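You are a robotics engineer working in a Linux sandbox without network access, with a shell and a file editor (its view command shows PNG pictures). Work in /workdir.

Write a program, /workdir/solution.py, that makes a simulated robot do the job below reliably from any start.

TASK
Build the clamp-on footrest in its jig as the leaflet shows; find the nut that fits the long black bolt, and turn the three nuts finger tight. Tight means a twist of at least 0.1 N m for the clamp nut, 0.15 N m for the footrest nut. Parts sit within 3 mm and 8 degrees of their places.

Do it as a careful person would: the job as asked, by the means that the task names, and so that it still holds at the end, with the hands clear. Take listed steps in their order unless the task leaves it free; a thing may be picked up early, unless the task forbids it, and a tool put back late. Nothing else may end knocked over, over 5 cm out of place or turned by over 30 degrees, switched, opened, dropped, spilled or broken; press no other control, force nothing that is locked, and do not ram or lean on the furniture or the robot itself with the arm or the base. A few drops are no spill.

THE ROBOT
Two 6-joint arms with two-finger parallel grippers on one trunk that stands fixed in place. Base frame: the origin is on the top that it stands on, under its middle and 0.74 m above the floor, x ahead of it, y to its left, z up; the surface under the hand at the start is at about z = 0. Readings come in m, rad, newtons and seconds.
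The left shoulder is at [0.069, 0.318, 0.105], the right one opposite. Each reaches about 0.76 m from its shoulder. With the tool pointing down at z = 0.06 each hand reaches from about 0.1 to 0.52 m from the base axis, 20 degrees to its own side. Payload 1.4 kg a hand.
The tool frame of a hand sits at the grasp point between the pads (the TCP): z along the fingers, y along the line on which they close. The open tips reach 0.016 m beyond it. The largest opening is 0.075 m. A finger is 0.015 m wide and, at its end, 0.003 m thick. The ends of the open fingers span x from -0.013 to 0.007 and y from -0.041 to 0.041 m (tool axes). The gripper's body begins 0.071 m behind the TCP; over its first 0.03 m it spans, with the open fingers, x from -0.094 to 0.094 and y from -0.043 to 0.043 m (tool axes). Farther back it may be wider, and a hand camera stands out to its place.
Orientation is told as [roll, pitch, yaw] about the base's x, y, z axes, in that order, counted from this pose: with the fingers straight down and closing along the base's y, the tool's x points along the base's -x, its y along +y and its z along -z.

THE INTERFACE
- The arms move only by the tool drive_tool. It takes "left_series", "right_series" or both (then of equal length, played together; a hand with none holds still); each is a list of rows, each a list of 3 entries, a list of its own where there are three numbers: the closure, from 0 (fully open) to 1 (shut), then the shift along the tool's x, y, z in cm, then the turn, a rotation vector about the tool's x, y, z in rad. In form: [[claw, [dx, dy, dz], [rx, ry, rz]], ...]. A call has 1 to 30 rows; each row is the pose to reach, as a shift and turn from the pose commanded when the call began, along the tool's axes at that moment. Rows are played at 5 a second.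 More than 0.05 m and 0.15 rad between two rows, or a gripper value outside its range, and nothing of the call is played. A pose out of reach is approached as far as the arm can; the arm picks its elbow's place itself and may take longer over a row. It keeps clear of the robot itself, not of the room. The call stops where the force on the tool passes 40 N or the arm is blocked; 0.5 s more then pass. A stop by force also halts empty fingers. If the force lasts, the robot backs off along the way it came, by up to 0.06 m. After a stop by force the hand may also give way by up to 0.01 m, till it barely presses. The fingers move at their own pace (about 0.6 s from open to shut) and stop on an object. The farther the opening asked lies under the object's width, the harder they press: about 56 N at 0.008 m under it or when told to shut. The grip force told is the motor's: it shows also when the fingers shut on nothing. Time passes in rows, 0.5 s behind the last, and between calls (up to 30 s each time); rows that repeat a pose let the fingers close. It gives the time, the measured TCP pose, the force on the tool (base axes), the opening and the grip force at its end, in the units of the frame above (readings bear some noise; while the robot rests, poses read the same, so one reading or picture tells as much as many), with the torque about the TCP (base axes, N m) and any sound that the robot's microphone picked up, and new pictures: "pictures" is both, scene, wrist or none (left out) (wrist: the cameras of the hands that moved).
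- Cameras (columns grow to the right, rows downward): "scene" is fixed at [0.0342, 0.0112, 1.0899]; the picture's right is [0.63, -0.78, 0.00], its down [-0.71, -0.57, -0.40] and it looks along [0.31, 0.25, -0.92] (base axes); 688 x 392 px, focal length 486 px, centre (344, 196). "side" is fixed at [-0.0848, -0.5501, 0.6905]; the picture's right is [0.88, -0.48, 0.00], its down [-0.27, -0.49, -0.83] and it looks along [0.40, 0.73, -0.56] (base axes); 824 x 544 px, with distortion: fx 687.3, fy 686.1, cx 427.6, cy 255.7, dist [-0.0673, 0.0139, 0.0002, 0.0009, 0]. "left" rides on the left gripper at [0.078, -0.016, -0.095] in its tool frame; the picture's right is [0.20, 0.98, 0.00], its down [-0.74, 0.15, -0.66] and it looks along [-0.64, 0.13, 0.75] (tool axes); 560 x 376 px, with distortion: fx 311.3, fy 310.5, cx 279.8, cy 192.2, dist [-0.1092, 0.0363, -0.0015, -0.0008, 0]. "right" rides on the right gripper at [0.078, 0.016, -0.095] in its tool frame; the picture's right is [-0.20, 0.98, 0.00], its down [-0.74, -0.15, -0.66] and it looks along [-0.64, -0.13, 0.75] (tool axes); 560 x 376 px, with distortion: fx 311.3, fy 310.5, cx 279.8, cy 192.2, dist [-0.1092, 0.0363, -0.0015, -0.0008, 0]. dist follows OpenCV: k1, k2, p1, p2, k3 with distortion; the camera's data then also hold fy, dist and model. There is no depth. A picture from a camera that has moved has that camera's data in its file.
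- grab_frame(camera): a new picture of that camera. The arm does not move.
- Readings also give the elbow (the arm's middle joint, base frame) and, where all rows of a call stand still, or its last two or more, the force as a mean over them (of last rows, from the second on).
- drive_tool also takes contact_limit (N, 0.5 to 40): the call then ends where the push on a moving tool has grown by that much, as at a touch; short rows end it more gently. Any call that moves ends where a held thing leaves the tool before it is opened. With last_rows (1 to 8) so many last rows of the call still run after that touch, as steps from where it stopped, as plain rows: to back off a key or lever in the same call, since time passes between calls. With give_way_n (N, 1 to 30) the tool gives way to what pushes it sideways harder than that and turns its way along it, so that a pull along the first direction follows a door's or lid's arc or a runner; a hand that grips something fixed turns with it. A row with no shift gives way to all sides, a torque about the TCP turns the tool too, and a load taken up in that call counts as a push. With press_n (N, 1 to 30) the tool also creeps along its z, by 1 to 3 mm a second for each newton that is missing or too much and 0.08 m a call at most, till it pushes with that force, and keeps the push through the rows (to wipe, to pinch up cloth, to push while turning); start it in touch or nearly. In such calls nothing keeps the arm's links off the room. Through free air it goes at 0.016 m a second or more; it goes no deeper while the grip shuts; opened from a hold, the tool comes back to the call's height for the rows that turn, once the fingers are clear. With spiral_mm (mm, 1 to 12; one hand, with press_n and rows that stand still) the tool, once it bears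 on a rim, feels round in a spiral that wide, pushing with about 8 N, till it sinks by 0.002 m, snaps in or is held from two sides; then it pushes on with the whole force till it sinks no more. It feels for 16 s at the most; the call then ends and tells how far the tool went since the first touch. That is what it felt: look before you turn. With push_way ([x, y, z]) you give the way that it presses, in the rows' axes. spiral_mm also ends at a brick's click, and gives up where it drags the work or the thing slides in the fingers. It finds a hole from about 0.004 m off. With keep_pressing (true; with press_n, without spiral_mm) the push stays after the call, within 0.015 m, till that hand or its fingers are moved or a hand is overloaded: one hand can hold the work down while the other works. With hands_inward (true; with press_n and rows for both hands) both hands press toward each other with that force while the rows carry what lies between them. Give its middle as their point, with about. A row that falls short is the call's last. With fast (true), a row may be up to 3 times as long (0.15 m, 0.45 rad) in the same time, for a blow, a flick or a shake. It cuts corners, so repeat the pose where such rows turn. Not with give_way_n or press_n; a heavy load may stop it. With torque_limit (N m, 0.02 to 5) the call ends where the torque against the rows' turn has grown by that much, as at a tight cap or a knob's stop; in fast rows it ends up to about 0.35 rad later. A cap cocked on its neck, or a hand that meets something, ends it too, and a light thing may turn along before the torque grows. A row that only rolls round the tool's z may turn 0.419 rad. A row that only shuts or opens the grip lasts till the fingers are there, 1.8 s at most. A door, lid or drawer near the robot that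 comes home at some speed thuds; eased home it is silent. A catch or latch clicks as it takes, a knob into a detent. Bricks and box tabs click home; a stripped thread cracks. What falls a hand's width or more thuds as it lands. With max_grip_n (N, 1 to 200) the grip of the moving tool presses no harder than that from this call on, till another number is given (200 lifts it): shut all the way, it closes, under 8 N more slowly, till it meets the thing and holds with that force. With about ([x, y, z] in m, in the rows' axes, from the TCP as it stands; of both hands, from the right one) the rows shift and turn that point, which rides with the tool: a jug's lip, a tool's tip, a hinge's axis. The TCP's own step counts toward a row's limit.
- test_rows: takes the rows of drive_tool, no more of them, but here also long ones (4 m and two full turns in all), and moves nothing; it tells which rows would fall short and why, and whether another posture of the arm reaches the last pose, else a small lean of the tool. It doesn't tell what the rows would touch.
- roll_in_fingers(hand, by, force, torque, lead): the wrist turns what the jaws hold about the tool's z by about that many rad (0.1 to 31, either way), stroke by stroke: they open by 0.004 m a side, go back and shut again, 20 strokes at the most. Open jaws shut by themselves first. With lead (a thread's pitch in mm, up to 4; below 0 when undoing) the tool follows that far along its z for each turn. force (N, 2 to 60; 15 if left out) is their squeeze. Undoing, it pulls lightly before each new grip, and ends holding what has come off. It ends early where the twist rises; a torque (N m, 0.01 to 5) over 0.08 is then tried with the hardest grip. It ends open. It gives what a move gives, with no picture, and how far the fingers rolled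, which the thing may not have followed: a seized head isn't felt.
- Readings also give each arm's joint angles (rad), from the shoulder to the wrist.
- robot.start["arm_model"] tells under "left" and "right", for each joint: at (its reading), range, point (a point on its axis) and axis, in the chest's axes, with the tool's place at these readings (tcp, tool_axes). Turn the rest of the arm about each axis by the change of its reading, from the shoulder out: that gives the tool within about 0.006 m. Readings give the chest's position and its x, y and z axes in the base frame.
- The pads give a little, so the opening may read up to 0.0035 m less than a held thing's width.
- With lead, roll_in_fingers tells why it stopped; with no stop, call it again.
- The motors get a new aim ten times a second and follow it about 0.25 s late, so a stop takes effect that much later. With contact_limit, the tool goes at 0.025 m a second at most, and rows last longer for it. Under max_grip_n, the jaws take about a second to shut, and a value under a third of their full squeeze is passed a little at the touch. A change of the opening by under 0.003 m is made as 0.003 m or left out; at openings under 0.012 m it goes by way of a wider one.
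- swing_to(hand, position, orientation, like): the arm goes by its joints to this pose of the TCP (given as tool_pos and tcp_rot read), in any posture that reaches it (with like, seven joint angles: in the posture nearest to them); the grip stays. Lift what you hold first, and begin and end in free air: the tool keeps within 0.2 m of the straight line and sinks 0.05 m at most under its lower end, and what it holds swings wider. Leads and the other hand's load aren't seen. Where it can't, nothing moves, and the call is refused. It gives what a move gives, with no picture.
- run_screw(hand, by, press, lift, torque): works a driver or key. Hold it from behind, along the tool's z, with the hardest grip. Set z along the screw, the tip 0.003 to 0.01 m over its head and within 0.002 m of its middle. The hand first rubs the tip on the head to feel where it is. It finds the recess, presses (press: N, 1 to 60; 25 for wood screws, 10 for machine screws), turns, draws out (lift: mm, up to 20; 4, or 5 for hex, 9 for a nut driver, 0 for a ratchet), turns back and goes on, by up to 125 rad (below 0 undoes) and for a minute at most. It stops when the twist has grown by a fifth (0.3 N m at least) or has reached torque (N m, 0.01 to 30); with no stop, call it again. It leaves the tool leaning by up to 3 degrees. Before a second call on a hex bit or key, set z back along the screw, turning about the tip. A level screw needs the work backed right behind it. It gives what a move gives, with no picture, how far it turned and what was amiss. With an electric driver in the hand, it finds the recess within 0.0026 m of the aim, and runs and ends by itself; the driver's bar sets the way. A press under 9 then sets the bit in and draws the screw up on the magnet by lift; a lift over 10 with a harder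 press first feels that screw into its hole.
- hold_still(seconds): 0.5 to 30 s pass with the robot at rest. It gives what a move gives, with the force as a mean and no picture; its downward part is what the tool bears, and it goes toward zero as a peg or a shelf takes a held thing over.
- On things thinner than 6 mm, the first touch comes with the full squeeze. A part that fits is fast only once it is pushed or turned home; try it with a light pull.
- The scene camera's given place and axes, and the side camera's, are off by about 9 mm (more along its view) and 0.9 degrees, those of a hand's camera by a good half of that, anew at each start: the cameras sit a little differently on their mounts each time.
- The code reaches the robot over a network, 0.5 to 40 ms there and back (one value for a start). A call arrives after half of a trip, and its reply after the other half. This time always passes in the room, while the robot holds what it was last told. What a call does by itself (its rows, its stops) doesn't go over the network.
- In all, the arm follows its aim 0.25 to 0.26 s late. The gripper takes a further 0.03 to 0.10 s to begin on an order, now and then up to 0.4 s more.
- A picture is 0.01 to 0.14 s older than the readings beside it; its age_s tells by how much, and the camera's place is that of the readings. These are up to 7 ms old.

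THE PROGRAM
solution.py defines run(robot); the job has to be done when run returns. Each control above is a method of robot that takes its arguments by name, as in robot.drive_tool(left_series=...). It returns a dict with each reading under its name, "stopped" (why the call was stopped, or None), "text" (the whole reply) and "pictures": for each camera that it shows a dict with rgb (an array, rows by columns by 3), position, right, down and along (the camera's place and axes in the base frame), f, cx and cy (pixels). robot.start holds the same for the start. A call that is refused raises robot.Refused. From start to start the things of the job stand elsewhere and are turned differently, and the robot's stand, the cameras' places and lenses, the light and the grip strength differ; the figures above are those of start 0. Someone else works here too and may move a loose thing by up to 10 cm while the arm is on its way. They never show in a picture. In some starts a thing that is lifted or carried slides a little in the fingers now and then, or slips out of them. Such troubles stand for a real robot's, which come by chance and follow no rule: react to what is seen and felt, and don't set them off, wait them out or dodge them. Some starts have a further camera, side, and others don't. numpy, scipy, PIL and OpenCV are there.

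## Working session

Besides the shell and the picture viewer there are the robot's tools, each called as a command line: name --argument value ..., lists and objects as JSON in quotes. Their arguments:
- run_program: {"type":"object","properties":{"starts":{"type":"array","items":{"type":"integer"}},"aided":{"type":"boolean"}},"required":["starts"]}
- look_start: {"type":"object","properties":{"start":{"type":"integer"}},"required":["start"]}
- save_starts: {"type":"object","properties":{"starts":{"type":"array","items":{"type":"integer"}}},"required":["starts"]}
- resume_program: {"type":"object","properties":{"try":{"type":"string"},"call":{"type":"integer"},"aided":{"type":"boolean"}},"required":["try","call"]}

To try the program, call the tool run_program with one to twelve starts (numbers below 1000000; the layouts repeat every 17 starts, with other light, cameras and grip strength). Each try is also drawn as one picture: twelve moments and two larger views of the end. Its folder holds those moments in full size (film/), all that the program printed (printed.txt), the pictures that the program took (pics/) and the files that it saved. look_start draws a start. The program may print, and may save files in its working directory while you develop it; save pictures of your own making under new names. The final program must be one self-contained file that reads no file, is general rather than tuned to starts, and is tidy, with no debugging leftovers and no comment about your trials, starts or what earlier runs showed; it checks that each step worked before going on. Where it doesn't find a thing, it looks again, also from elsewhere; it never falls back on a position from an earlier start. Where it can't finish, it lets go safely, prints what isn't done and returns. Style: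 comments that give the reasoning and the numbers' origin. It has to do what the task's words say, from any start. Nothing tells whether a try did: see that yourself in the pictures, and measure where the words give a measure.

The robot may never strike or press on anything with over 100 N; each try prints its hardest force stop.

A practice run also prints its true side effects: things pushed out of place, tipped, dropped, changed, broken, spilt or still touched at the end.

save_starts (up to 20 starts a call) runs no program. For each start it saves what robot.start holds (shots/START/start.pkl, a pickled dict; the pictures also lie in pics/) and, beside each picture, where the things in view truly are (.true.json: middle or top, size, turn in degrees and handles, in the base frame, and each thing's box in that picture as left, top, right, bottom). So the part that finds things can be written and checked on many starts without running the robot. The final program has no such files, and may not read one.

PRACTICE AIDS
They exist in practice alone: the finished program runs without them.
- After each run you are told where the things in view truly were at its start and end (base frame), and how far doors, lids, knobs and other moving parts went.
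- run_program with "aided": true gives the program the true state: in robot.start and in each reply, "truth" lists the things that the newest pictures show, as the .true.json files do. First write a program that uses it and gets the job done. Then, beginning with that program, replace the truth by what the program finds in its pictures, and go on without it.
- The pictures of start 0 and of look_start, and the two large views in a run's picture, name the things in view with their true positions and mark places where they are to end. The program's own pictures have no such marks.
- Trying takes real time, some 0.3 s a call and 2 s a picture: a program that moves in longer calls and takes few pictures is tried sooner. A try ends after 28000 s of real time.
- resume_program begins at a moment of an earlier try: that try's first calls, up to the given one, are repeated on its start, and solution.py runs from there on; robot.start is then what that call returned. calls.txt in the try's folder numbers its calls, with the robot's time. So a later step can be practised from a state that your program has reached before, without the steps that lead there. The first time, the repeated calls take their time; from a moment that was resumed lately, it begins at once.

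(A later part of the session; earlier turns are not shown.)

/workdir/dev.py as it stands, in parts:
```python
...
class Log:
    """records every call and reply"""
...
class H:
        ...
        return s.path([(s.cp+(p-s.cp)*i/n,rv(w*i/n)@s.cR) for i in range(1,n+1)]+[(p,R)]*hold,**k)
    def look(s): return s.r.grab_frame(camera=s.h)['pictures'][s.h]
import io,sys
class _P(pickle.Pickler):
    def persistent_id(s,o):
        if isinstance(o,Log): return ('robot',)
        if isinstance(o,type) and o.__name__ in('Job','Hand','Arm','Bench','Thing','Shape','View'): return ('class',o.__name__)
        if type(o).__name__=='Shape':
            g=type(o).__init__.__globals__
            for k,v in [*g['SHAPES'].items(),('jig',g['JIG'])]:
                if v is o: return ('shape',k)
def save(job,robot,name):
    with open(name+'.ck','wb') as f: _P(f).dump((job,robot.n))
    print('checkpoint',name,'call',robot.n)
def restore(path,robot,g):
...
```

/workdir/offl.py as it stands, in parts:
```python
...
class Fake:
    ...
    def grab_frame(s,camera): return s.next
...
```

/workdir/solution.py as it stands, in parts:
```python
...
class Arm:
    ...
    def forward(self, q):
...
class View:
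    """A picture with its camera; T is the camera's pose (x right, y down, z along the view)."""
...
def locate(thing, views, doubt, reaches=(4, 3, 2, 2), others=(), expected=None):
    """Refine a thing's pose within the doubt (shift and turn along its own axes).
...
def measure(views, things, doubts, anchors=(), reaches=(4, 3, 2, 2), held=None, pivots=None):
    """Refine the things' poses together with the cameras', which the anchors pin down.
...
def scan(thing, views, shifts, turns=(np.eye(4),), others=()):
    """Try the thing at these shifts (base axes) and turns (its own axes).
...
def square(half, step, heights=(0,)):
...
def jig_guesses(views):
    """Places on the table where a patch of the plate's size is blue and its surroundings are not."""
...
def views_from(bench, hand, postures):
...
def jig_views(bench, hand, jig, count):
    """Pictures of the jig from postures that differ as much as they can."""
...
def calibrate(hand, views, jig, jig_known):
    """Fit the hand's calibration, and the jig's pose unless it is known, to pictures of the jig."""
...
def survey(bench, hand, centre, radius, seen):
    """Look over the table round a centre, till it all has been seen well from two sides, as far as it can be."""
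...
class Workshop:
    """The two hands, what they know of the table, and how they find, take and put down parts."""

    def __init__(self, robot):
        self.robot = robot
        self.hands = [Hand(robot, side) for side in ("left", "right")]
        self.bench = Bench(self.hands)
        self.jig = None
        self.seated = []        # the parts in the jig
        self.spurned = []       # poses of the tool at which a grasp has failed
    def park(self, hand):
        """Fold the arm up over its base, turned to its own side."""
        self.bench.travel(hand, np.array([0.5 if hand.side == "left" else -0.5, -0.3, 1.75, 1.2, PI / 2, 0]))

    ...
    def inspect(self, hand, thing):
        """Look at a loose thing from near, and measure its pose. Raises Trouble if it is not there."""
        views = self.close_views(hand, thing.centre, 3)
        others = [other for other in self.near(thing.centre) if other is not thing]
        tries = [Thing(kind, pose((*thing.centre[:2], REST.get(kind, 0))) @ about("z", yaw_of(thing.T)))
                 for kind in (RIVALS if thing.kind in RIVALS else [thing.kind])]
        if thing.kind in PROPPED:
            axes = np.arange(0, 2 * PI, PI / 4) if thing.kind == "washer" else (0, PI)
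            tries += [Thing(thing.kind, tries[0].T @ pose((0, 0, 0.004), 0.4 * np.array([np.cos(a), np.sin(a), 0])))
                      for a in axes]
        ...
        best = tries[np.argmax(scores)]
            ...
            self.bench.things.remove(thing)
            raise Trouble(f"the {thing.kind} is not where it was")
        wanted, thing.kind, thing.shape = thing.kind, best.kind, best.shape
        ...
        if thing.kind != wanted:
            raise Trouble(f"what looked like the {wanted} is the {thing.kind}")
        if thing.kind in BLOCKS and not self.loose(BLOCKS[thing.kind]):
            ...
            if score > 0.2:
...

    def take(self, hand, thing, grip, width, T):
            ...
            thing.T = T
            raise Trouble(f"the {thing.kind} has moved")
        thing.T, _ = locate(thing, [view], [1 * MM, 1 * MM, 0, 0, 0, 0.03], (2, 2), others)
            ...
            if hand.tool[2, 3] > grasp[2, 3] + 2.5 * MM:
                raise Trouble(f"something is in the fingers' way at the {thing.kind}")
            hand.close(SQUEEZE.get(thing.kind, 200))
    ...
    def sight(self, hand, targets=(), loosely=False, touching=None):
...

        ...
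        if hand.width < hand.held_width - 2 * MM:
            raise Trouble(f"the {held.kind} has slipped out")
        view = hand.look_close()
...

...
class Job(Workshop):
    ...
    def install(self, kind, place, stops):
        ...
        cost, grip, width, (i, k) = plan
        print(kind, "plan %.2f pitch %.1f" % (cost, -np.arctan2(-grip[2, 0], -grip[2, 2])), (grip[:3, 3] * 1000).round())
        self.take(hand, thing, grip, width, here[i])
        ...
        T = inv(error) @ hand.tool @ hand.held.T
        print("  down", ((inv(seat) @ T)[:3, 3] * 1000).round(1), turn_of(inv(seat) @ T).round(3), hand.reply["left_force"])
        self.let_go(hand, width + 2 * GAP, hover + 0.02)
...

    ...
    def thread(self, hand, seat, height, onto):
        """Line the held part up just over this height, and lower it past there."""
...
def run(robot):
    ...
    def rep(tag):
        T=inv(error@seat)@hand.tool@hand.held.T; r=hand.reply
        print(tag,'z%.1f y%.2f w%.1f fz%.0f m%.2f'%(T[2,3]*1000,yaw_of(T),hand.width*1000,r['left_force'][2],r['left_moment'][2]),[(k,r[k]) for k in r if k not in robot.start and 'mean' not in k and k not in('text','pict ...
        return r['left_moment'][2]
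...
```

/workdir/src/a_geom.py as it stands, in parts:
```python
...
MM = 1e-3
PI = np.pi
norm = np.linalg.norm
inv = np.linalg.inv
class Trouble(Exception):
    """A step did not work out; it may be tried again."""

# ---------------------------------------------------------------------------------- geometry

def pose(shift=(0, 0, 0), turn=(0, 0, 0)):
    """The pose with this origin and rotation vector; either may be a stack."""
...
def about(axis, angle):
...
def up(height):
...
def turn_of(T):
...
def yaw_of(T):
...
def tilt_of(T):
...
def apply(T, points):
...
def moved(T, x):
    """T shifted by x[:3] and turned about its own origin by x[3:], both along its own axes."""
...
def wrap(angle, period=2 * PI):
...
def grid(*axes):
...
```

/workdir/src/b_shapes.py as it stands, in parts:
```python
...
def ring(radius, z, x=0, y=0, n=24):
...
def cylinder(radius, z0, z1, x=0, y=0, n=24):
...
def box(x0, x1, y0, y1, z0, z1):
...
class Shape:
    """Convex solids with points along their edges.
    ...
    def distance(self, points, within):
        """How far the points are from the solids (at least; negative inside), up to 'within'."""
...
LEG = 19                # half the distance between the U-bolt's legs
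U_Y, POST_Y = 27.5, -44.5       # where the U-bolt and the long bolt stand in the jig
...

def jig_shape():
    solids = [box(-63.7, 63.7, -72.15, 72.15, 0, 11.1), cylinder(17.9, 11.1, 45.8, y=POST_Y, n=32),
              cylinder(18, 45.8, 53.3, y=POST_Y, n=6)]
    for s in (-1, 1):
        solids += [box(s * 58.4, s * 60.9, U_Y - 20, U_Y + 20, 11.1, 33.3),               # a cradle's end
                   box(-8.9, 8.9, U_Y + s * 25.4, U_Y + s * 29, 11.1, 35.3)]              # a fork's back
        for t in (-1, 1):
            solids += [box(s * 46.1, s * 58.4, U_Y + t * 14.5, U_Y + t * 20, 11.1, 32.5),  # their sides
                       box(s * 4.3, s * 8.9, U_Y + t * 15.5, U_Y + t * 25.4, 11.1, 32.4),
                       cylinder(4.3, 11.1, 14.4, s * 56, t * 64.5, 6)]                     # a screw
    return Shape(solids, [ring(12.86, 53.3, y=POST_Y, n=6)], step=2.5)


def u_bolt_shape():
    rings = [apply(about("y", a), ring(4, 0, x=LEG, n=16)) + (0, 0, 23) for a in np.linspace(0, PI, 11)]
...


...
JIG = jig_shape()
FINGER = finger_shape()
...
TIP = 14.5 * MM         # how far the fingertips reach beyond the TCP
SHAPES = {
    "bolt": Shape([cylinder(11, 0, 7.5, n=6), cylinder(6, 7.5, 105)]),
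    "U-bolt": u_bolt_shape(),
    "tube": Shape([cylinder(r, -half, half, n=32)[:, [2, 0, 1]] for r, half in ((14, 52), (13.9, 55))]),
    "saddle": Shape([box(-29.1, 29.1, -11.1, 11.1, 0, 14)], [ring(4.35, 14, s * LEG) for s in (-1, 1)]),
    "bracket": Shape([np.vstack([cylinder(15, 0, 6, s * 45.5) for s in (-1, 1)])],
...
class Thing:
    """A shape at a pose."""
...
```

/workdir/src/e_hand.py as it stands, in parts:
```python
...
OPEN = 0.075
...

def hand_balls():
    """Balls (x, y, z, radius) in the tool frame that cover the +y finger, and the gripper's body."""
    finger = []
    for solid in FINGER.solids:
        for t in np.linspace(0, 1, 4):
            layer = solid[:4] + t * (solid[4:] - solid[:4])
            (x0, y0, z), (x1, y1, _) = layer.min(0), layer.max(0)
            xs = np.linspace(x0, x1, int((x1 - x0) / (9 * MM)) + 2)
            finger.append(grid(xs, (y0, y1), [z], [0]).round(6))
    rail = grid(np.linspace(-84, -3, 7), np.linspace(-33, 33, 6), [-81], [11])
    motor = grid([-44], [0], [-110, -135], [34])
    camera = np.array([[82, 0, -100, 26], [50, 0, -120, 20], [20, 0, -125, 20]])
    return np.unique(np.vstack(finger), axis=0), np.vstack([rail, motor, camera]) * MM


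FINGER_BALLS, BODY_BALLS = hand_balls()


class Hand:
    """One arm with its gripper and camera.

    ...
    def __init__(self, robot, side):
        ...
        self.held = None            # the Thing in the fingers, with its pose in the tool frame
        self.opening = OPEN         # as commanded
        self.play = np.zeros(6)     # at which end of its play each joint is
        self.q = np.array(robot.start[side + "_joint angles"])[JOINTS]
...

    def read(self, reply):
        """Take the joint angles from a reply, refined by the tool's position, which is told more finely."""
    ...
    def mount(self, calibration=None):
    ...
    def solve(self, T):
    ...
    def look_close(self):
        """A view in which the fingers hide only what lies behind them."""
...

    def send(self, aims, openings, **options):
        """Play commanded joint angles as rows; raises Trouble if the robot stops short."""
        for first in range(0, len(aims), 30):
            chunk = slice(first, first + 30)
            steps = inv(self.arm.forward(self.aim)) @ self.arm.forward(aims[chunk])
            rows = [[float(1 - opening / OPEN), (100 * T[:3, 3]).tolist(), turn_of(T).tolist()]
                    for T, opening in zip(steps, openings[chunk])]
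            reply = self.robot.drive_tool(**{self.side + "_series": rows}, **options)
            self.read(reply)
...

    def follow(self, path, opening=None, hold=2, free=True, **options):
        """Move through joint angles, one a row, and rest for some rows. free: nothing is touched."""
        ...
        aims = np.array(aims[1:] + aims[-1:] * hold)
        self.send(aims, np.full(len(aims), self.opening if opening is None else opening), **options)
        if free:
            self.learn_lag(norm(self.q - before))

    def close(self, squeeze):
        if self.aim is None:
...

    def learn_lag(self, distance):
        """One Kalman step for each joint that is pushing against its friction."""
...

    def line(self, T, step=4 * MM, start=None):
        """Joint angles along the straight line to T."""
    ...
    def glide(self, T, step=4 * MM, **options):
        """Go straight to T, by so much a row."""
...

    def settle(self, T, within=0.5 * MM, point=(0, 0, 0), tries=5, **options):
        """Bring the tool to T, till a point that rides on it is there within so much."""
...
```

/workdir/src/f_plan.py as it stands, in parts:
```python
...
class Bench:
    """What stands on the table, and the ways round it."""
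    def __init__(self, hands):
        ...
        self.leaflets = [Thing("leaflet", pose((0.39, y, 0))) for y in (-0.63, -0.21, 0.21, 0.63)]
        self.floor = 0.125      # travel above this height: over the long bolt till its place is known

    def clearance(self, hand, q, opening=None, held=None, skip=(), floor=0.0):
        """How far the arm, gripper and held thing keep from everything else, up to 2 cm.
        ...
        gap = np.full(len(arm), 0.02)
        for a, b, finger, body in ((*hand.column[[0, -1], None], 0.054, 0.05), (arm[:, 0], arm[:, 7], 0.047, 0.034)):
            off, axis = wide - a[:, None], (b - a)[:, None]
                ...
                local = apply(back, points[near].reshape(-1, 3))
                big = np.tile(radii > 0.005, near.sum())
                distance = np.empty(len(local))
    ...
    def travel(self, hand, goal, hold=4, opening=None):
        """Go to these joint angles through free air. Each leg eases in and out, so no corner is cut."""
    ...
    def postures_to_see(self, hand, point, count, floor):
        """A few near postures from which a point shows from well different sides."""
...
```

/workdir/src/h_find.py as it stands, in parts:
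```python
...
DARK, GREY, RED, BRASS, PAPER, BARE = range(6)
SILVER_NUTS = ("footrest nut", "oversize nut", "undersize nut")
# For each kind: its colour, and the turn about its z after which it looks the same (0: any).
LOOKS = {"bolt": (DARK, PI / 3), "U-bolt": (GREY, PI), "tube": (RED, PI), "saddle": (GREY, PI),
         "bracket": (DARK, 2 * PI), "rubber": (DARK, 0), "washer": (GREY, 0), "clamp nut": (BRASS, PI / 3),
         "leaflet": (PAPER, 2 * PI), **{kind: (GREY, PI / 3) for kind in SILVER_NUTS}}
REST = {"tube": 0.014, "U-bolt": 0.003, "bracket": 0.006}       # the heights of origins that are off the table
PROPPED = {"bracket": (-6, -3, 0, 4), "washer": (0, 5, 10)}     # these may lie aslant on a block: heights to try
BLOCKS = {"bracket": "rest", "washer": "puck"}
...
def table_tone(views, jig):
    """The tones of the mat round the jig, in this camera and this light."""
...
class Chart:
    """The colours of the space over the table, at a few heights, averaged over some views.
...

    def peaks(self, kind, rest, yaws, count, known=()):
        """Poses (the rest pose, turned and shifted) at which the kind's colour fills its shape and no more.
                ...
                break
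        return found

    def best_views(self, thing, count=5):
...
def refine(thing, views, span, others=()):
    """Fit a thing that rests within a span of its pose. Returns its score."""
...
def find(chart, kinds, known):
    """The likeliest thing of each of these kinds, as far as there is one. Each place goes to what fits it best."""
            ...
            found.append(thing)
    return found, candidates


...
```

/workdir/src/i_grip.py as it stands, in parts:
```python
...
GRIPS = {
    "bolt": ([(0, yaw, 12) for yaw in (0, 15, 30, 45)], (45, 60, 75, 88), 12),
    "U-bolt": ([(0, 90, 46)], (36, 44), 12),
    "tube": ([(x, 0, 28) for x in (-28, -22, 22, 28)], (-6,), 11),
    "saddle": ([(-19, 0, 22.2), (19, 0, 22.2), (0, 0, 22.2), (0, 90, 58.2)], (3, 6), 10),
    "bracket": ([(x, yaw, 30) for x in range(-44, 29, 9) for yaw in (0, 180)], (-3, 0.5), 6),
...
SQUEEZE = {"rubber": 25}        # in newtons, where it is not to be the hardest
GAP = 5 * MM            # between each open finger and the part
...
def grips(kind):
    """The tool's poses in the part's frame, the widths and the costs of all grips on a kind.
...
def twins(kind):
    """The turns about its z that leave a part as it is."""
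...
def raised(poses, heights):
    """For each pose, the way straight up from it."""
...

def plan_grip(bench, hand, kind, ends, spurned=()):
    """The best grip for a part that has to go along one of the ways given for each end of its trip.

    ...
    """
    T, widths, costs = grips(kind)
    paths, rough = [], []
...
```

View /workdir/v/a.png

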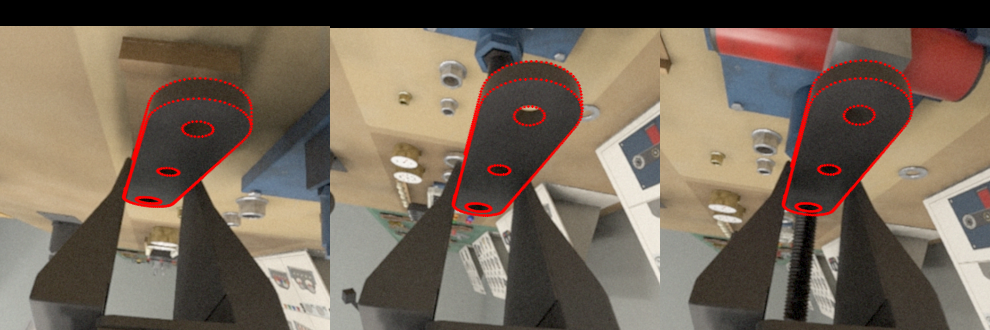

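```bash
cd /workdir && python3 - <<'E'
import re
p='src/b_shapes.py'; s=open(p).read()
a=s.index("def jig_shape"); b=s.index("def u_bolt_shape")
s=s[:a]+'''def jig_shape():
    solids = [box(-63.7, 63.7, -72.15, 72.15, 0, 11.8), cylinder(17.9, 11.8, 46.5, y=POST_Y, n=32),
              cylinder(18, 46.5, 54, y=POST_Y, n=6)]
    for s in (-1, 1):
        solids += [box(s * 58.4, s * 60.9, U_Y - 20, U_Y + 20, 11.8, 34),                 # a cradle's end
                   box(-8.9, 8.9, U_Y + s * 25.4, U_Y + s * 29, 11.8, 36)]                # a fork's back
        for t in (-1, 1):
            solids += [box(s * 46.1, s * 58.4, U_Y + t * 14.5, U_Y + t * 20, 11.8, 33.2),  # their sides
                       box(s * 4.3, s * 8.9, U_Y + t * 15.5, U_Y + t * 25.4, 11.8, 33.1),
                       cylinder(4.3, 11.8, 15.1, s * 56, t * 64.5, 6)]                     # a screw
    return Shape(solids, [ring(12.86, 54, y=POST_Y, n=6)], step=2.5)


'''+s[b:]
open(p,'w').write(s)

p='src/e_hand.py'; s=open(p).read()
a=s.index("def hand_balls"); b=s.index("FINGER_BALLS, BODY_BALLS")
s=s[:a]+'''def hand_balls():
    """Balls (x, y, z, radius) in the tool frame that cover the +y finger, and the gripper's body.

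    The farther from the fingertips, the more a small turn of the tool tells, and the larger they are.
    """
    finger = []
    for solid in FINGER.solids:
        for t in np.linspace(0, 1, 4):
            layer = solid[:4] + t * (solid[4:] - solid[:4])
            (x0, _, z), (x1, thick, _) = layer.min(0), layer.max(0)
            xs, radius = np.linspace(x0, x1, int((x1 - x0) / (9 * MM)) + 2), 0.05 * (TIP - z)
            finger.append(grid(xs, (radius, thick), [z], [radius]).round(6))
    rail = np.vstack([grid(np.linspace(-94, 8, 10), np.linspace(-43, 43, 8), [-71], [5]),
                      grid(np.linspace(-84, -2, 4), (-33, 0, 33), [-88], [16])])
    motor = grid([-44], [0], [-110, -135], [34])
    camera = np.array([[82, 0, -100, 26], [50, 0, -120, 20], [20, 0, -125, 20]])
    return np.unique(np.vstack(finger), axis=0), np.vstack([rail, motor, camera]) * MM


'''+s[b:]
a=s.index("    def send("); b=s.index("    def follow(")
s=s[:a]+'''    def play_rows(self, steps, opening, **options):
        """One call; raises Stopped if the robot ends it early or falls short."""
        rows = [[float(1 - opening / OPEN), (100 * T[:3, 3]).tolist(), turn_of(T).tolist()] for T in steps]
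        reply = self.robot.drive_tool(**{self.side + "_series": rows}, **options)
        self.read(reply)
        self.opening = opening
        if reply["stopped"] or any("out of reach" in key for key in reply):
            self.aim = None
            raise Stopped(f"the {self.side} arm stopped: {reply['stopped'] or 'out of reach'}")

    def grip(self, opening, squeeze=200):
        """Move the fingers alone."""
        self.play_rows([np.eye(4)] * 2, min(opening, OPEN), max_grip_n=squeeze)

'''+s[b:]
s=s.replace('''        self.send(aims, np.full(len(aims), self.opening if opening is None else opening), **options)
''','''        for first in range(0, len(aims), 30):
            chunk = aims[first:first + 30]
            self.play_rows(inv(self.arm.forward(self.aim)) @ self.arm.forward(chunk),
                           self.opening if opening is None else min(opening, OPEN), **options)
            self.aim = chunk[-1]
''')
a=s.index("    def close("); b=s.index("    def learn_lag"); s=s[:a]+s[b:]
s=s.replace('''    def settle(''','''    def rise(self, height):
        """Go straight up by this height, or as far as the joints allow."""
        path = self.line(up(height) @ self.tool)
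        path = path[np.cumprod(self.arm.room(path) > min(0.01, self.arm.room(self.q) - 0.01)).astype(bool)]
        if len(path):
            self.follow(path)

    def settle(''')
s=s.replace("        self.opening = OPEN         # as commanded\n","        self.held_width = 0\n        self.opening = OPEN         # as commanded\n")
open(p,'w').write(s)

p='src/a_geom.py'; s=open(p).read()
s=s.replace('''

# ---------------------------------------------------------------------------------- geometry''','''

class Stopped(Trouble):
    """The robot ended a move early."""


# ---------------------------------------------------------------------------------- geometry''')
open(p,'w').write(s)

p='src/f_plan.py'; s=open(p).read()
s=s.replace("0.054, 0.05), (arm[:, 0], arm[:, 7], 0.047, 0.034))","0.054, 0.046), (arm[:, 0], arm[:, 7], 0.047, 0.028))")
s=s.replace("big = np.tile(radii > 0.005, near.sum())","big = np.tile(radii > 0.0051, near.sum())")
s=s.replace('''        self.floor = 0.125      # travel above this height: over the long bolt till its place is known
''','''        self.floor = 0.125      # travel above this height, which clears the long bolt while that is loose
''')
open(p,'w').write(s)

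p='src/i_grip.py'; s=open(p).read()
s=s.replace("def plan_grip(bench, hand, kind, ends, spurned=()):","def plan_grip(bench, hand, choices, ends, spurned=()):")
s=s.replace("The best grip for a part that","The best of these grips for a part that").replace("T, widths, costs = grips(kind)","T, widths, costs = choices")
open(p,'w').write(s)
E
cat > src/j_work.py <<'E'


# ---------------------------------------------------------------------------------- handling parts

RIVALS = ("washer", *SILVER_NUTS)       # round and grey: these are told apart by comparing them
LEAST_SCORE = 0.33                      # parts score 0.4 to 0.9 from near, and clutter up to 0.3
LIFT = np.array([0, 5, 20, 35]) * MM    # the way up from the table that has to be free


class Workshop:
    """The two hands, what they know of the table, and how they find, take and put down parts."""

    def __init__(self, robot):
        self.robot = robot
        self.hands = [Hand(robot, side) for side in ("left", "right")]
        self.hand = self.hands[0]       # the one that builds
        self.bench = Bench(self.hands)
        self.jig = None
        self.seated = []        # the parts in the jig
        self.spurned = []       # poses of the tool at which a grasp has failed
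        self.last_seen = {}     # for each kind that has gone missing, where it was
        self.bare = None        # points of the table with nothing near

    def park(self, hand):
        """Fold the arm up over its base, turned to its own side."""
        self.bench.travel(hand, np.array([0.5 if hand.side == "left" else -0.5, -0.3, 1.75, 1.2, PI / 2, 0]), opening=OPEN)

    def use(self, hand):
        """Get the other arm out of the way, and calibrate this one on the jig if it is not yet."""
        self.park(self.hands[hand is self.hands[0]])
        if not hand.calibrated:
            views = jig_views(self.bench, hand, self.jig.T, 10)
            calibrate(hand, views, self.jig.T, True)
            hand.table = table_tone(views, self.jig.T)

    def set_up(self):
        """Find the jig, calibrate the building hand on it, and look over the table."""
        bench, hand = self.bench, self.hand
        self.park(self.hands[1])
        guess = jig_guesses([View(self.robot.grab_frame(camera="scene")["pictures"]["scene"])])[0]
        views = jig_views(bench, hand, guess, 10)
        T, _ = calibrate(hand, views, guess, False)
        self.jig = Thing("jig", T, JIG)
        bench.things.append(self.jig)
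        hand.table = table_tone(views, T)
        views += survey(bench, hand, T[:3, 3], 0.42, views)
        chart = Chart(bench, views, T[:3, 3], 0.45)
        leaflets = [thing for thing, score in chart.peaks("leaflet", np.eye(4), np.arange(-0.24, 0.25, 0.03), 6)
                    if thing.T[0, 3] > 0.33 and score > 0.3]
        bench.leaflets = leaflets or bench.leaflets
        bench.things += find(chart, [*GRIPS, "clamp nut", "oversize nut", "undersize nut"], self.known())
        self.bare = chart.bare()

    def known(self):
        return self.bench.fixed + self.bench.leaflets + self.bench.things

    def loose(self, kind):
        return [thing for thing in self.bench.things if thing.kind == kind and thing not in self.seated]

    def near(self, point, radius=0.1):
        return [thing for thing in self.bench.things if norm((thing.centre - point)[:2]) < radius + thing.shape.radius]

    def lose(self, thing):
        self.last_seen[thing.kind] = thing.centre * (1, 1, 0)
        for things in (self.bench.things, self.seated):
            if thing in things:
                things.remove(thing)

    def close_views(self, hand, point, count):
        return views_from(self.bench, hand, self.bench.postures_to_see(hand, point, count, self.bench.floor))

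    def seek(self, kind):
        """A loose thing of this kind. If none is known, look round where it was, wider and wider."""
        centre, views = self.last_seen.get(kind, self.jig.T[:3, 3]), []
        for radius in (0.14, 0.28, 0.6):
            if not self.loose(kind):
                views += self.close_views(self.hand, centre, 2)
                views += survey(self.bench, self.hand, centre, radius, views)
                self.bench.things += find(Chart(self.bench, views, centre, radius + 0.04), [kind], self.known())
                note("seek", kind, radius, len(views), [(t.centre.round(3), round(t.score, 2)) for t in self.loose(kind)])
        if not self.loose(kind):
            raise Trouble(f"no {kind} is to be seen")
        return self.loose(kind)[0]

    def inspect(self, hand, thing):
        """Look at a loose thing from near, and measure its pose. Raises Trouble if it is not there."""
        views = self.close_views(hand, thing.centre, 3)
        others = [other for other in self.near(thing.centre) if other is not thing]
        level = pose(thing.centre * (1, 1, 0)) @ about("z", yaw_of(thing.T))
        tries = [Thing(kind, level @ up(REST.get(kind, 0))) for kind in (RIVALS if thing.kind in RIVALS else [thing.kind])]
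        if thing.kind in PROPPED:
            axes = np.arange(0, 2 * PI, PI / 4) if thing.kind == "washer" else (0, PI)
            tries += [Thing(thing.kind, level @ pose((0, 0, 0.007), 0.45 * np.array([np.cos(a), np.sin(a), 0])))
                      for a in axes]
        scores = [refine(attempt, views, 7 * MM, others) for attempt in tries]
        best = tries[np.argmax(scores)]
        note("inspect", thing.kind, np.round(scores, 2), best.kind, mm(best.T[:3, 3]), tilt_of(best.T).round(2))
        if max(scores) < LEAST_SCORE:
            self.lose(thing)
            raise Trouble(f"the {thing.kind} is not where it was")
        wanted, thing.kind, thing.shape = thing.kind, best.kind, best.shape
        doubt = [0.002] * 3 + [0.1] * 3 if best.kind in PROPPED else [0.002, 0.002, 0, 0, 0, 0.1]
        (thing.T,), _ = measure(views, [best], [doubt])
        if thing.kind != wanted:
            raise Trouble(f"what looked like the {wanted} is the {thing.kind}")
        if thing.kind in BLOCKS and not self.loose(BLOCKS[thing.kind]):
            block = Thing(BLOCKS[thing.kind], pose(level[:3, 3]) @ about("z", yaw_of(self.jig.T) + PI / 2))
            block.T, score = scan(block, views, square(thing.shape.radius + block.shape.radius, 1 * MM),
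                                  others=[thing, *others])
            note(block.kind, round(score, 2), mm((inv(self.jig.T) @ block.T)[:2, 3]))
            if score > 0.2:
                self.bench.things.append(block)

    def take(self, hand, thing, T, grip, width, lift=0.035):
        """Take a thing, which is at the pose T (its own or a twin of that), and lift it."""
        bench, opening = self.bench, width + 2 * GAP
        top = apply(T, thing.shape.corners)[:, 2].max() - (T @ grip)[2, 3] + TIP
        over = hand.solve(up(np.linspace(top + 0.018, 0.02, 8)) @ T @ grip)
        good = (hand.arm.room(over) > 0.03) & (bench.clearance(hand, over, opening) > 0.003)
        hand.grip(opening)
        bench.travel(hand, over[good.argmax() if good.any() else -1])
        # From here the camera shows how the fingers stand to it, whatever the arm's errors are.
        view, thing.T = hand.look_close(), T
        others = self.near(thing.centre)
        thing.T, score = scan(thing, [view], square(5 * MM, 0.5 * MM), others=others)
        note(" over", round(score, 2), mm((thing.T - T)[:3, 3]))
        if score < LEAST_SCORE - 0.08:
            raise Trouble(f"the {thing.kind} has moved")
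        thing.T, _ = locate(thing, [view], [1 * MM, 1 * MM, 0, 0, 0, 0.03], (2, 2), others)
        grasp = thing.T @ grip
        try:
            hand.glide(up(0.008) @ grasp)
            hand.settle(up(0.008) @ grasp, 1 * MM, tries=2)
            hand.glide(grasp, 2 * MM)
            hand.settle(grasp, 0.8 * MM, tries=2, free=False)
            note(" at", mm((hand.tool - grasp)[:3, 3]))
            if hand.tool[2, 3] > grasp[2, 3] + 3 * MM:
                raise Trouble(f"something is in the fingers' way at the {thing.kind}")
            hand.grip(0, SQUEEZE.get(thing.kind, 200))
            if not max(width - 4 * MM, 0) < hand.width < width + 2.5 * MM:
                raise Trouble(f"the fingers missed the {thing.kind} {hand.width}")
        except Trouble:
            self.spurned.append(grasp)
            self.let_go(hand, opening)
            raise
        self.lose(thing)
        hand.held, hand.held_width = Thing(thing.kind, inv(hand.tool) @ thing.T), hand.width
        hand.held.T[1, 3] = inv(grip)[1, 3]         # closing has drawn it to the middle
        hand.rise(lift)
        self.sight(hand, at_jig=False)

    def sight(self, hand, onto=None, at_jig=True):
        """Measure the held part in the fingers and, at the jig, the tool against that and what it goes onto.

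        Returns the arm's error: what a pose has to be multiplied by, for the tool to get there.
        """
        held, tool = hand.held, hand.tool
        if hand.width < hand.held_width - 3 * MM:
            raise Trouble(f"the {held.kind} has slipped out")
        view, part, pads = hand.look_close(), Thing(held.kind, tool @ held.T), tool @ up(0.008)
        targets = [onto] if onto else []
        anchors = [thing for thing in [self.jig, *self.seated] if at_jig and thing is not onto]
        # It may have slid or swung between the pads. Along the line of sight only its size tells how far.
        ray = pads[:3, 3] - view.T[:3, 3]
        across = np.cross(ray, tool[:3, 1])
        shifts = grid(np.arange(-10, 10.1, 0.5), np.arange(-1, 1.1, 0.5)) @ [across / norm(across), tool[:3, 1]] * MM
        swings = inv(part.T) @ pads @ about("y", np.arange(-0.3, 0.31, 0.025)) @ inv(pads) @ part.T
        still = scan(part, [view], shifts[norm(shifts, axis=1) < 1.1 * MM], others=anchors + targets)[1]
        slid, score = scan(part, [view], shifts, swings, anchors + targets)
        doubt = np.array([0.8 * MM, 0.3 * MM, 0.8 * MM, 0.01, 0.015, 0.015])
        if score > still + 0.08:
            part.T, doubt = slid, 4 * doubt
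        poses, (camera,) = measure([view], [part, *targets],
                                   [doubt * (1 if at_jig else 2)] + [[0.3 * MM] * 2 + [0] + [0.005] * 3] * len(targets),
                                   anchors, (5, 4, 3, 2, 2), part, [pads] + [thing.T for thing in targets])
        before = held.T
        part.T, held.T = poses[0], inv(tool) @ poses[0]
        if onto:
            onto.T = poses[1]
        error = view.T @ inv(camera)
        note(" sight %.2f %.2f %.2f" % (still, score, scan(part, [view], np.zeros((1, 3)), others=anchors + targets)[1]), mm((held.T - before)[:3, 3]), mm(turn_of(held.T @ inv(before))), "arm", mm((error @ part.T - part.T)[:3, 3]))
        self.robot.note("sight", view=view.T, camera=camera, part=(part.kind, part.T), things=[(t.kind, t.T) for t in anchors + targets], mount=hand.mount())
        return error

    def let_go(self, hand, opening, height=0.035):
        hand.grip(opening)
        hand.held = None
        hand.rise(height)

    def free_places(self, hand, kind):
        """Poses on the bare table at which a part may be put down, place by place, the handiest first."""
        spots = np.c_[self.bare, np.full(len(self.bare), 0.005)]
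        room = SHAPES[kind].radius + 0.025
        for thing in self.known():
            spots = spots[thing.shape.distance(apply(inv(thing.T), spots), room + 0.01) > room]
        reach = [norm(spots[:, :2] - other.arm.base, axis=1) for other in (hand, self.hand)]
        cost = sum((r - 0.28) ** 2 for r in reach) + 0.1 * norm(spots - self.jig.T[:3, 3], axis=1) ** 2
        for _ in range(min(len(spots), 8)):
            spot = spots[cost.argmin()]
            cost[norm(spots - spot, axis=1) < 0.05] += 1
            yield pose(spot * (1, 1, 0)) @ about("z", np.arange(0, 2 * PI, PI / 12)) @ up(ON_TABLE.get(kind, 0))

    def put_down(self, hand, T):
        """Put the held part on the table, at this pose."""
        self.bench.travel(hand, hand.solve(up(0.025) @ T @ inv(hand.held.T)))
        self.sight(hand, at_jig=False)
        hand.glide(up(0.006) @ T @ inv(hand.held.T))
        hand.glide(up(-0.001) @ T @ inv(hand.held.T), 2 * MM, free=False)
        thing = Thing(hand.held.kind, pose((hand.tool @ hand.held.T - T)[:3, 3] * (1, 1, 0)) @ T)
        self.let_go(hand, hand.width + 2 * GAP, apply(T, thing.shape.corners)[:, 2].max() - hand.tool[2, 3] + 0.035)
        self.bench.things.insert(0, thing)

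    def put_aside(self, hand):
        """Put the held part down wherever that can be done."""
        for poses in self.free_places(hand, hand.held.kind):
            plan = plan_grip(self.bench, hand, (inv(hand.held.T)[None], [hand.width], np.zeros(1)), [raised(poses, LIFT)])
            if plan:
                return self.put_down(hand, poses[plan[3][0]])
        raise Trouble(f"there is no place to put the {hand.held.kind} down")

    def bring(self, thing, ways):
        """Put a thing that cannot be taken straight to its seat where it can; with the other hand if need be."""
        for hand in (self.hand, self.hands[self.hand is self.hands[0]]):
            here = thing.T @ twins(thing.kind)
            if hand is not self.hand:
                self.use(hand)
                self.inspect(hand, thing)
                here = thing.T @ twins(thing.kind)
            if not plan_grip(self.bench, hand, grips(thing.kind), [raised(here, LIFT)], self.spurned):
                continue
            for poses in self.free_places(hand, thing.kind):
                plans = [plan_grip(self.bench, self.hand, grips(thing.kind), [raised(T @ twins(thing.kind), LIFT), ways])
                         for T in poses[:len(poses) // len(twins(thing.kind))]]
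                costs = np.tile([plan[0] if plan else np.inf for plan in plans], len(twins(thing.kind)))
                poses = poses[costs < costs.min() + 0.4]
                plan = len(poses) and plan_grip(self.bench, hand, grips(thing.kind),
                                                [raised(here, LIFT), raised(poses, LIFT)], self.spurned)
                if plan:
                    _, grip, width, (i, k) = plan
                    note("bring", hand.side, thing.kind, "%.2f pitch %.1f" % (plan[0], -np.arctan2(-grip[2, 0], -grip[2, 2])), mm(poses[k][:3, 3]))
                    self.take(hand, thing, here[i], grip, width)
                    self.put_down(hand, poses[k])
                    return self.use(self.hand)
        raise Trouble(f"the {thing.kind} is out of reach")
E
cat > src/k_job.py <<'E'


# ---------------------------------------------------------------------------------- the job

class Step:
    """A part's seat in the jig (y and z in mm, turn in degrees), what it goes onto, and the heights
    (mm, of its origin in the jig) at which it meets the top of that and has to be lined up."""

    def __init__(self, kind, y, z, yaw, *stops):
        self.kind, self.stops = kind, stops
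        self.seat = pose((0, y * MM, z * MM)) @ about("z", np.radians(yaw))
        self.thing = None       # the part, once it is in


LEG_TOP, BOLT_TOP = 72.3, 151.5
# Nuts: the thread's pitch, how far they slide onto its tip, and the twist to stop at, which is twice
# what is asked: the torque's reading errs by up to 0.1 N m, and the pads give way at about 0.5 N m.
THREADS = {"clamp nut": (1.25 * MM, 3.1 * MM, 0.2), "footrest nut": (1.75 * MM, 4.4 * MM, 0.3)}


def leaflet_steps():
    return [Step("bolt", POST_Y, 46.5, 0, (54, None)),
            Step("U-bolt", U_Y, 11.3, 90, (31, None)),
            Step("tube", U_Y, 33.9, 0, (LEG_TOP + 8, "U-bolt")),
            Step("saddle", U_Y, 42, 90, (LEG_TOP, "U-bolt")),
            Step("bracket", 1, 56, -90, (BOLT_TOP, "bolt"), (LEG_TOP, "U-bolt")),
            Step("clamp nut", U_Y - LEG, 62, 0, (LEG_TOP, "U-bolt")),
            Step("clamp nut", U_Y + LEG, 62, 0, (LEG_TOP, "U-bolt")),
            Step("rubber", POST_Y, 61.5, 0, (BOLT_TOP, "bolt")),
            Step("washer", POST_Y, 133.5, 0, (BOLT_TOP, "bolt")),
            Step("footrest nut", POST_Y, 136.5, 0, (BOLT_TOP, "bolt"))]


class Job(Workshop):

    def __init__(self, robot):
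        super().__init__(robot)
        self.steps = leaflet_steps()

    def part(self, kind):
        return next((thing for thing in self.seated if thing.kind == kind), None)

    def ways(self, step):
        """The ways into its seat, one for each turn that a part may have there."""
        seats = self.jig.T @ step.seat @ twins(step.kind)
        entry = step.stops[0][0] * MM - step.seat[2, 3]
        if step.kind not in THREADS:
            return raised(seats, np.r_[0, np.linspace(5 * MM, entry + 0.012, 5)])
        # A nut may have any turn, and there has to be room to start it by a sixth of a turn.
        seats = self.jig.T @ step.seat @ about("z", np.arange(0, 2 * PI, PI / 12)) @ up(entry - THREADS[step.kind][1])
        return seats[:, None] @ np.concatenate([up([0, 0.005, 0.016]), about("z", [-PI / 6, -PI / 3])])

    def install(self, step):
        """Take a part from the table to its seat; a nut only onto the tip of its thread."""
        hand, bench, kind = self.hand, self.bench, step.kind
        ways = self.ways(step)
        for _ in range(3):
            thing = self.seek(kind)
            self.inspect(hand, thing)
            here = thing.T @ twins(kind)
            plan = plan_grip(bench, hand, grips(kind), [raised(here, LIFT), ways], self.spurned)
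            if plan and plan[0] < 2.5:
                break
            try:
                self.bring(thing, ways)
            except Trouble:
                if not plan or hand.held:
                    raise
                break
        cost, grip, width, (i, k) = plan
        note(kind, "plan %.2f pitch %.1f" % (cost, -np.arctan2(-grip[2, 0], -grip[2, 2])), mm(grip[:3, 3]))
        self.take(hand, thing, here[i], grip, width)
        seat = ways[k, 0]
        hover = step.stops[0][0] * MM + 0.012 - seat[2, 3]
        bench.travel(hand, hand.solve(up(hover) @ seat @ inv(hand.held.T)))
        for height, onto in step.stops:
            error = self.enter(seat, height * MM, self.part(onto), THREADS[kind][1] if kind in THREADS else 6 * MM)
        if kind in THREADS:
            return self.start_nut(step, error)
        self.lower(error @ seat @ inv(hand.held.T))
        error = self.sight(hand)
        step.thing = Thing(kind, inv(error) @ hand.tool @ hand.held.T)
        note(" down", mm((inv(seat) @ step.thing.T)[:3, 3]), mm(turn_of(inv(seat) @ step.thing.T)), hand.reply["left_force"])
        self.let_go(hand, hand.width + 2 * GAP, hover + 0.04)
        bench.things.append(step.thing)
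        self.seated.append(step.thing)
        self.check(step)

    def lined_up(self, seat, height, onto):
        """The pose in which a part, with its origin at this height, is in line with the top of what it goes onto."""
        T = up(height - seat[2, 3]) @ seat
        if onto is None:
            return T
        meant = self.jig.T @ next(step.seat for step in self.steps if step.thing is onto)
        top = onto.T @ up(onto.shape.corners[:, 2].max())
        turn = 0 if onto.kind == "bolt" or self.part("bracket") else wrap(yaw_of(onto.T) - yaw_of(meant), PI)
        return pose(top[:3, 3] * (1, 1, 0)) @ about("z", turn) @ pose(-meant[:3, 3] * (1, 1, 0)) @ T

    def enter(self, seat, height, onto, depth):
        """Line the held part up just over this height, and lower it by the depth past there."""
        hand = self.hand

        def tool_for(gap):
            return error @ self.lined_up(seat, height + gap, onto) @ inv(hand.held.T)

        error = self.sight(hand, onto)
        for attempt in range(3):
            # The joints stick and slip, so that a millimetre is about as near as they get.
            for gap, within in ((9, 2.5), (3, 0.7), (3, 0.9), (3, 1.1), (3, 1.4)):
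                miss = (tool_for(gap * MM) @ hand.held.T - hand.tool @ hand.held.T)[:3, 3]
                if norm(miss * (1, 1, 0.3)) > within * MM and (gap < 5 or norm(miss[:2]) > within * MM):
                    hand.settle(tool_for(gap * MM), 0.6 * within * MM, hand.held.T[:3, 3], 3)
                    error = self.sight(hand, onto)
                    note("  miss", mm((tool_for(gap * MM) @ hand.held.T - hand.tool @ hand.held.T)[:3, 3]))
            if self.lower(tool_for(-depth), min(3 * MM, depth - 1.3 * MM)):
                return error
            error = self.sight(hand, onto)
            hand.rise(0.008)
        raise Trouble(f"the {hand.held.kind} does not go in")

    def lower(self, T, within=1.5 * MM):
        """Lower the tool to T and press lightly; where the part catches, work it round in small circles.

        The arm gives by about 1.5 mm a newton, so the way is gone in pieces, to press with 10 N at most.
        """
        hand, start = self.hand, self.hand.tool
        off = inv(start) @ T
        pieces = int(norm(off[:3, 3]) / 0.014) + 1
        for k in range(1, pieces + 1):
            goal = moved(start, np.r_[off[:3, 3], turn_of(off)] * k / pieces)
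            slack = within if k == pieces else 4 * MM
            hand.glide(up(-1.5 * MM * (k == pieces)) @ goal, 2 * MM, free=False)
            for radius in (0, 1 * MM, 2 * MM, 3 * MM, None):
                if hand.tool[2, 3] < goal[2, 3] + slack:
                    break
                note("  caught", mm((hand.tool - goal)[:3, 3]), radius, hand.reply["left_force"])
                if radius is None:
                    return False
                press = max(hand.tool[2, 3] - 5 * MM, goal[2, 3] - 3 * MM) - goal[2, 3]
                a = np.linspace(0, 4 * PI, 21)
                circles = np.c_[np.outer(radius * np.sin(a / 4) ** 0.5, (1, 1)) * np.c_[np.cos(a), np.sin(a)], 0 * a + press]
                hand.follow(hand.solve(pose(circles[:-1]) @ goal)[::1 if radius else 8], free=False)
                hand.glide(up(-1.5 * MM * (k == pieces)) @ goal, 2 * MM, free=False)
        return True

    def check(self, step):
        """Look at the jig from a few sides, and measure what is in it."""
        views = self.close_views(self.hand, step.thing.centre, 3)
        poses, _ = measure(views, self.seated, [[0.001] * 3 + [0.02] * 3] * len(self.seated), [self.jig], (6, 4, 3, 2, 2))
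        for thing, T in zip(self.seated, poses):
            thing.T = T
        note(" seated", *["%s %.2f %s%d" % (s.kind[:3], scan(s.thing, views, square(1 * MM, 0.5 * MM), others=[self.jig, *self.seated])[1], mm((inv(self.jig.T @ s.seat) @ s.thing.T)[:3, 3]), np.degrees(tilt_of(s.thing.T))) for s in self.steps if s.thing])

    def start_nut(self, step, error):
        """Give the held nut its first turn, pressing it lightly onto the thread."""
        hand = self.hand
        nut = hand.tool @ hand.held.T
        axis = pose(nut[:3, 3]) @ about("z", yaw_of(nut))
        path = hand.solve(up(-2 * MM) @ axis @ about("z", -np.arange(1, 19) * PI / 27) @ inv(hand.held.T))
        free = (hand.arm.room(path) > 0.02) & (self.bench.clearance(hand, path, hand.width + 2 * GAP) > 0)
        path = path[np.cumprod(free).astype(bool)]
        if len(path):
            hand.follow(path, free=False)
        T = inv(error) @ hand.tool @ hand.held.T
        height = (inv(error) @ nut)[2, 3] - THREADS[step.kind][0] * len(path) / 54
        note(" nut on", mm(inv(self.jig.T) @ inv(error) @ nut[:, 3]), len(path))
        step.thing = Thing(step.kind, pose((*(inv(error) @ nut)[:2, 3], height)) @ about("z", yaw_of(T)))
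        self.let_go(hand, hand.width + 2 * GAP, 0.03)
        self.bench.things.append(step.thing)
        self.seated.append(step.thing)
        self.check(step)

    def strokes(self, step):
        """The grip with which a nut can be turned farthest at a time, its width, and the turns from and to."""
        hand, nut = self.hand, step.thing
        yaws, lowest = np.arange(0, 2 * PI, PI / 36), (self.jig.T @ step.seat)[2, 3]
        poses = up([min(lowest - nut.T[2, 3], 0), 0, 0.014])[:, None] @ pose(nut.T[:3, 3]) @ about("z", yaws)
        best = -np.inf,
        for grip, width, cost in zip(*grips(step.kind)):
            q = hand.solve(poses @ grip)
            free = (hand.arm.room(q) > 0.06).all(0)
            for level in q:
                free[free] = self.bench.clearance(hand, level[free], width + 2 * GAP, skip=[nut]) > 1 * MM
            runs, count = ndimage.label(np.tile(free, 2))
            for run in range(1, count + 1):
                first, last = np.flatnonzero(runs == run)[[0, -1]] * PI / 36
                merit = min(last - first, PI + 0.1) - 4 * cost
                if merit > best[0] and last - first > PI / 3 + 0.15:
                    trim = max(last - first - PI - 0.1, 0) / 2
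                    best = merit, grip, width, last - trim, first + trim
        if len(best) == 1:
            raise Trouble(f"there is no room to turn the {step.kind}")
        note(" strokes pitch %.1f" % -np.arctan2(-best[1][2, 0], -best[1][2, 2]), np.round(best[3:], 2))
        return best[1:]

    def turn_nut(self, step, most):
        """Turn a nut down by up to so many radians. Returns how far it went, and whether it is tight."""
        hand, nut = self.hand, step.thing
        pitch, _, twist = THREADS[step.kind]
        grip, width, high, low = self.strokes(step)
        opening, turned, tight, error = width + 2 * GAP, 0, False, None

        def tool_for(yaw, rise=0):
            return pose(nut.T[:3, 3] + np.outer(rise, (0, 0, 1))) @ about("z", yaw) @ grip

        while turned < most - 0.05 and not tight:
            start = high - (high - yaw_of(nut.T)) % (PI / 3)        # the fingers meet two flats
            hand.grip(opening)
            if error is None:
                self.bench.travel(hand, hand.solve(tool_for(start, 0.014)[0]))
                view = hand.look_close()
                _, (camera,) = measure([view], [], [], [self.jig, *self.seated])
                error = view.T @ inv(camera)
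                hand.glide(error @ tool_for(start)[0], 3 * MM)
            else:
                now = start - (start - end) % (2 * PI)
                hand.follow(hand.solve(error @ tool_for(np.linspace(now, start, int((start - now) / 0.12) + 2)[1:])))
            hand.settle(error @ tool_for(start)[0], 1.2 * MM, tries=2)
            hand.grip(0)
            if hand.width < width - 4 * MM:
                raise Trouble(f"the {step.kind} is not on its thread")
            w0 = hand.width
            yaws = np.linspace(start, max(low, start - most + turned), 30)
            yaws = np.linspace(start, yaws[-1], int((start - yaws[-1]) / 0.1) + 2)[1:]
            try:
                hand.follow(hand.solve(error @ tool_for(yaws, (yaws - start) * pitch / (2 * PI) - 0.5 * MM)),
                            free=False, torque_limit=twist)
            except Stopped as stop:
                note(stop)
                tight = True
            end = start - wrap(start - yaw_of(inv(error) @ hand.tool @ inv(grip)) - 2) - 2
            turned += start - end
            nut.T = pose(nut.T[:3, 3] - (0, 0, (start - end) * pitch / (2 * PI))) @ about("z", end)
            note("  T %.2f z%.1f w%.1f/%.1f m%.2f" % (start - end, nut.T[2, 3] * 1000, w0 * 1000, hand.width * 1000, hand.reply["left_moment"][2]), end="")
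        self.let_go(hand, opening, 0.03)
        note("")
        return turned, tight

    def tighten(self, steps):
        """Run nuts down to their seats, and then tighten them by turns, so that the clamp stays level."""
        for step in steps:
            pitch = THREADS[step.kind][0]
            self.turn_nut(step, 2 * PI * (step.thing.T[2, 3] - (self.jig.T @ step.seat)[2, 3]) / pitch - PI)
            self.check(step)
        done = 0
        for step in steps * 12:
            turned, tight = self.turn_nut(step, 2 * PI)
            done = done + 1 if tight and turned < 0.5 else int(tight)
            if done >= 2:
                return self.check(step)
        raise Trouble(f"the {step.kind} does not get tight")

    def recover(self):
        """Get the hands empty and into free air."""
        for hand in self.hands:
            if hand.held and hand.width < hand.held_width - 3 * MM:
                self.last_seen[hand.held.kind] = hand.tool[:3, 3] * (1, 1, 0)
                hand.held = None
            if hand.held:
                hand.rise(0.11 if norm((hand.tool - self.jig.T)[:2, 3]) < 0.1 else 0.02)
                self.put_aside(hand)

    def attempt(self, action, *arguments):
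        for _ in range(5):
            try:
                return action(*arguments)
            except Trouble as trouble:
                note("TROUBLE", trouble)
                last = trouble
                self.recover()
        raise last

    def do(self, i):
        step = self.steps[i]
        self.attempt(self.install, step)
        self.bench.floor = 0.09         # with the bolt in its place, the rubber is the tallest loose part
        if step.kind in THREADS and all(other.thing for other in self.steps if other.kind == step.kind):
            self.attempt(self.tighten, [other for other in self.steps if other.kind == step.kind])
E
python3 - <<'E'
p='/workdir/src/h_find.py'; s=open(p).read()
s=s.replace("    return found, candidates\n","    return found\n")
s=s.replace('''REST = {"tube": 0.014, "U-bolt": 0.003, "bracket": 0.006} ''','''ON_TABLE = {"tube": 0.014}
REST = {"tube": 0.014, "U-bolt": 0.003, "bracket": 0.006} ''')
s=s.replace('''    def peaks(self''','''    def bare(self):
        """Points of the table, 2 cm apart, with nothing within 3 cm."""
        clear = ndimage.minimum_filter(ndimage.uniform_filter(self.shares[0, ..., BARE], 5), 21, mode="constant") > 0.5
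        return self.corner + np.argwhere(clear[::8, ::8]) * 8 * self.STEP

    def peaks(self''')
open(p,'w').write(s)
E
cat > devrun.py <<'E'


import sys,time,pickle,os,traceback; sys.path.insert(0,'/workdir')
import dev
LOG=[]
def note(*a,**k):
    print(*a,**k,file=LOG[0],flush=True)
    if a and str(a[0]).startswith(('TROUBLE','seek','bring')): print(str(a[0]),*a[1:])
def mm(v): return str(np.round(np.asarray(v)*1000,1).tolist()).replace(' ','')
def run(robot):
    LOG[:]=[open('notes.txt','w')]
    robot=dev.Log(robot); np.set_printoptions(suppress=True,linewidth=200)
    if RESUME: job=dev.restore(RESUME,robot,globals()); first=int(RESUME.split('/s')[1])
    else:
        job=Job(robot); job.set_up(); first=0; note('checkpoint 0 call',dev.save(job,robot,'s0'))
    try:
        for i in range(first,LAST):
            job.do(i); note('checkpoint',i+1,'call',dev.save(job,robot,'s%d'%(i+1)))
        job.park(job.hand); print('DONE')
    except Trouble as t: print('FAILED step',i,t)
    except Exception: print(traceback.format_exc()[-700:])
E
cat > mk.sh <<'E'
#!/bin/bash
# mk.sh [resume checkpoint or -] [last step]
cd /workdir; r=None; [ -n "$1" ] && [ "$1" != - ] && r="'$1'"
printf "\nRESUME=$r\nLAST=${2:-10}\n" > cfg.py; python3 build.py devrun.py cfg.py; python3 -c "import ast;ast.parse(open('solution.py').read())"
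E
chmod +x mk.sh; sed -i "s/    print('checkpoint',name,'call',robot.n)/    return robot.n/; s/'Shape','View')/'Shape','View','Step')/" dev.py; ./mk.sh
```

```text
(no output)
```

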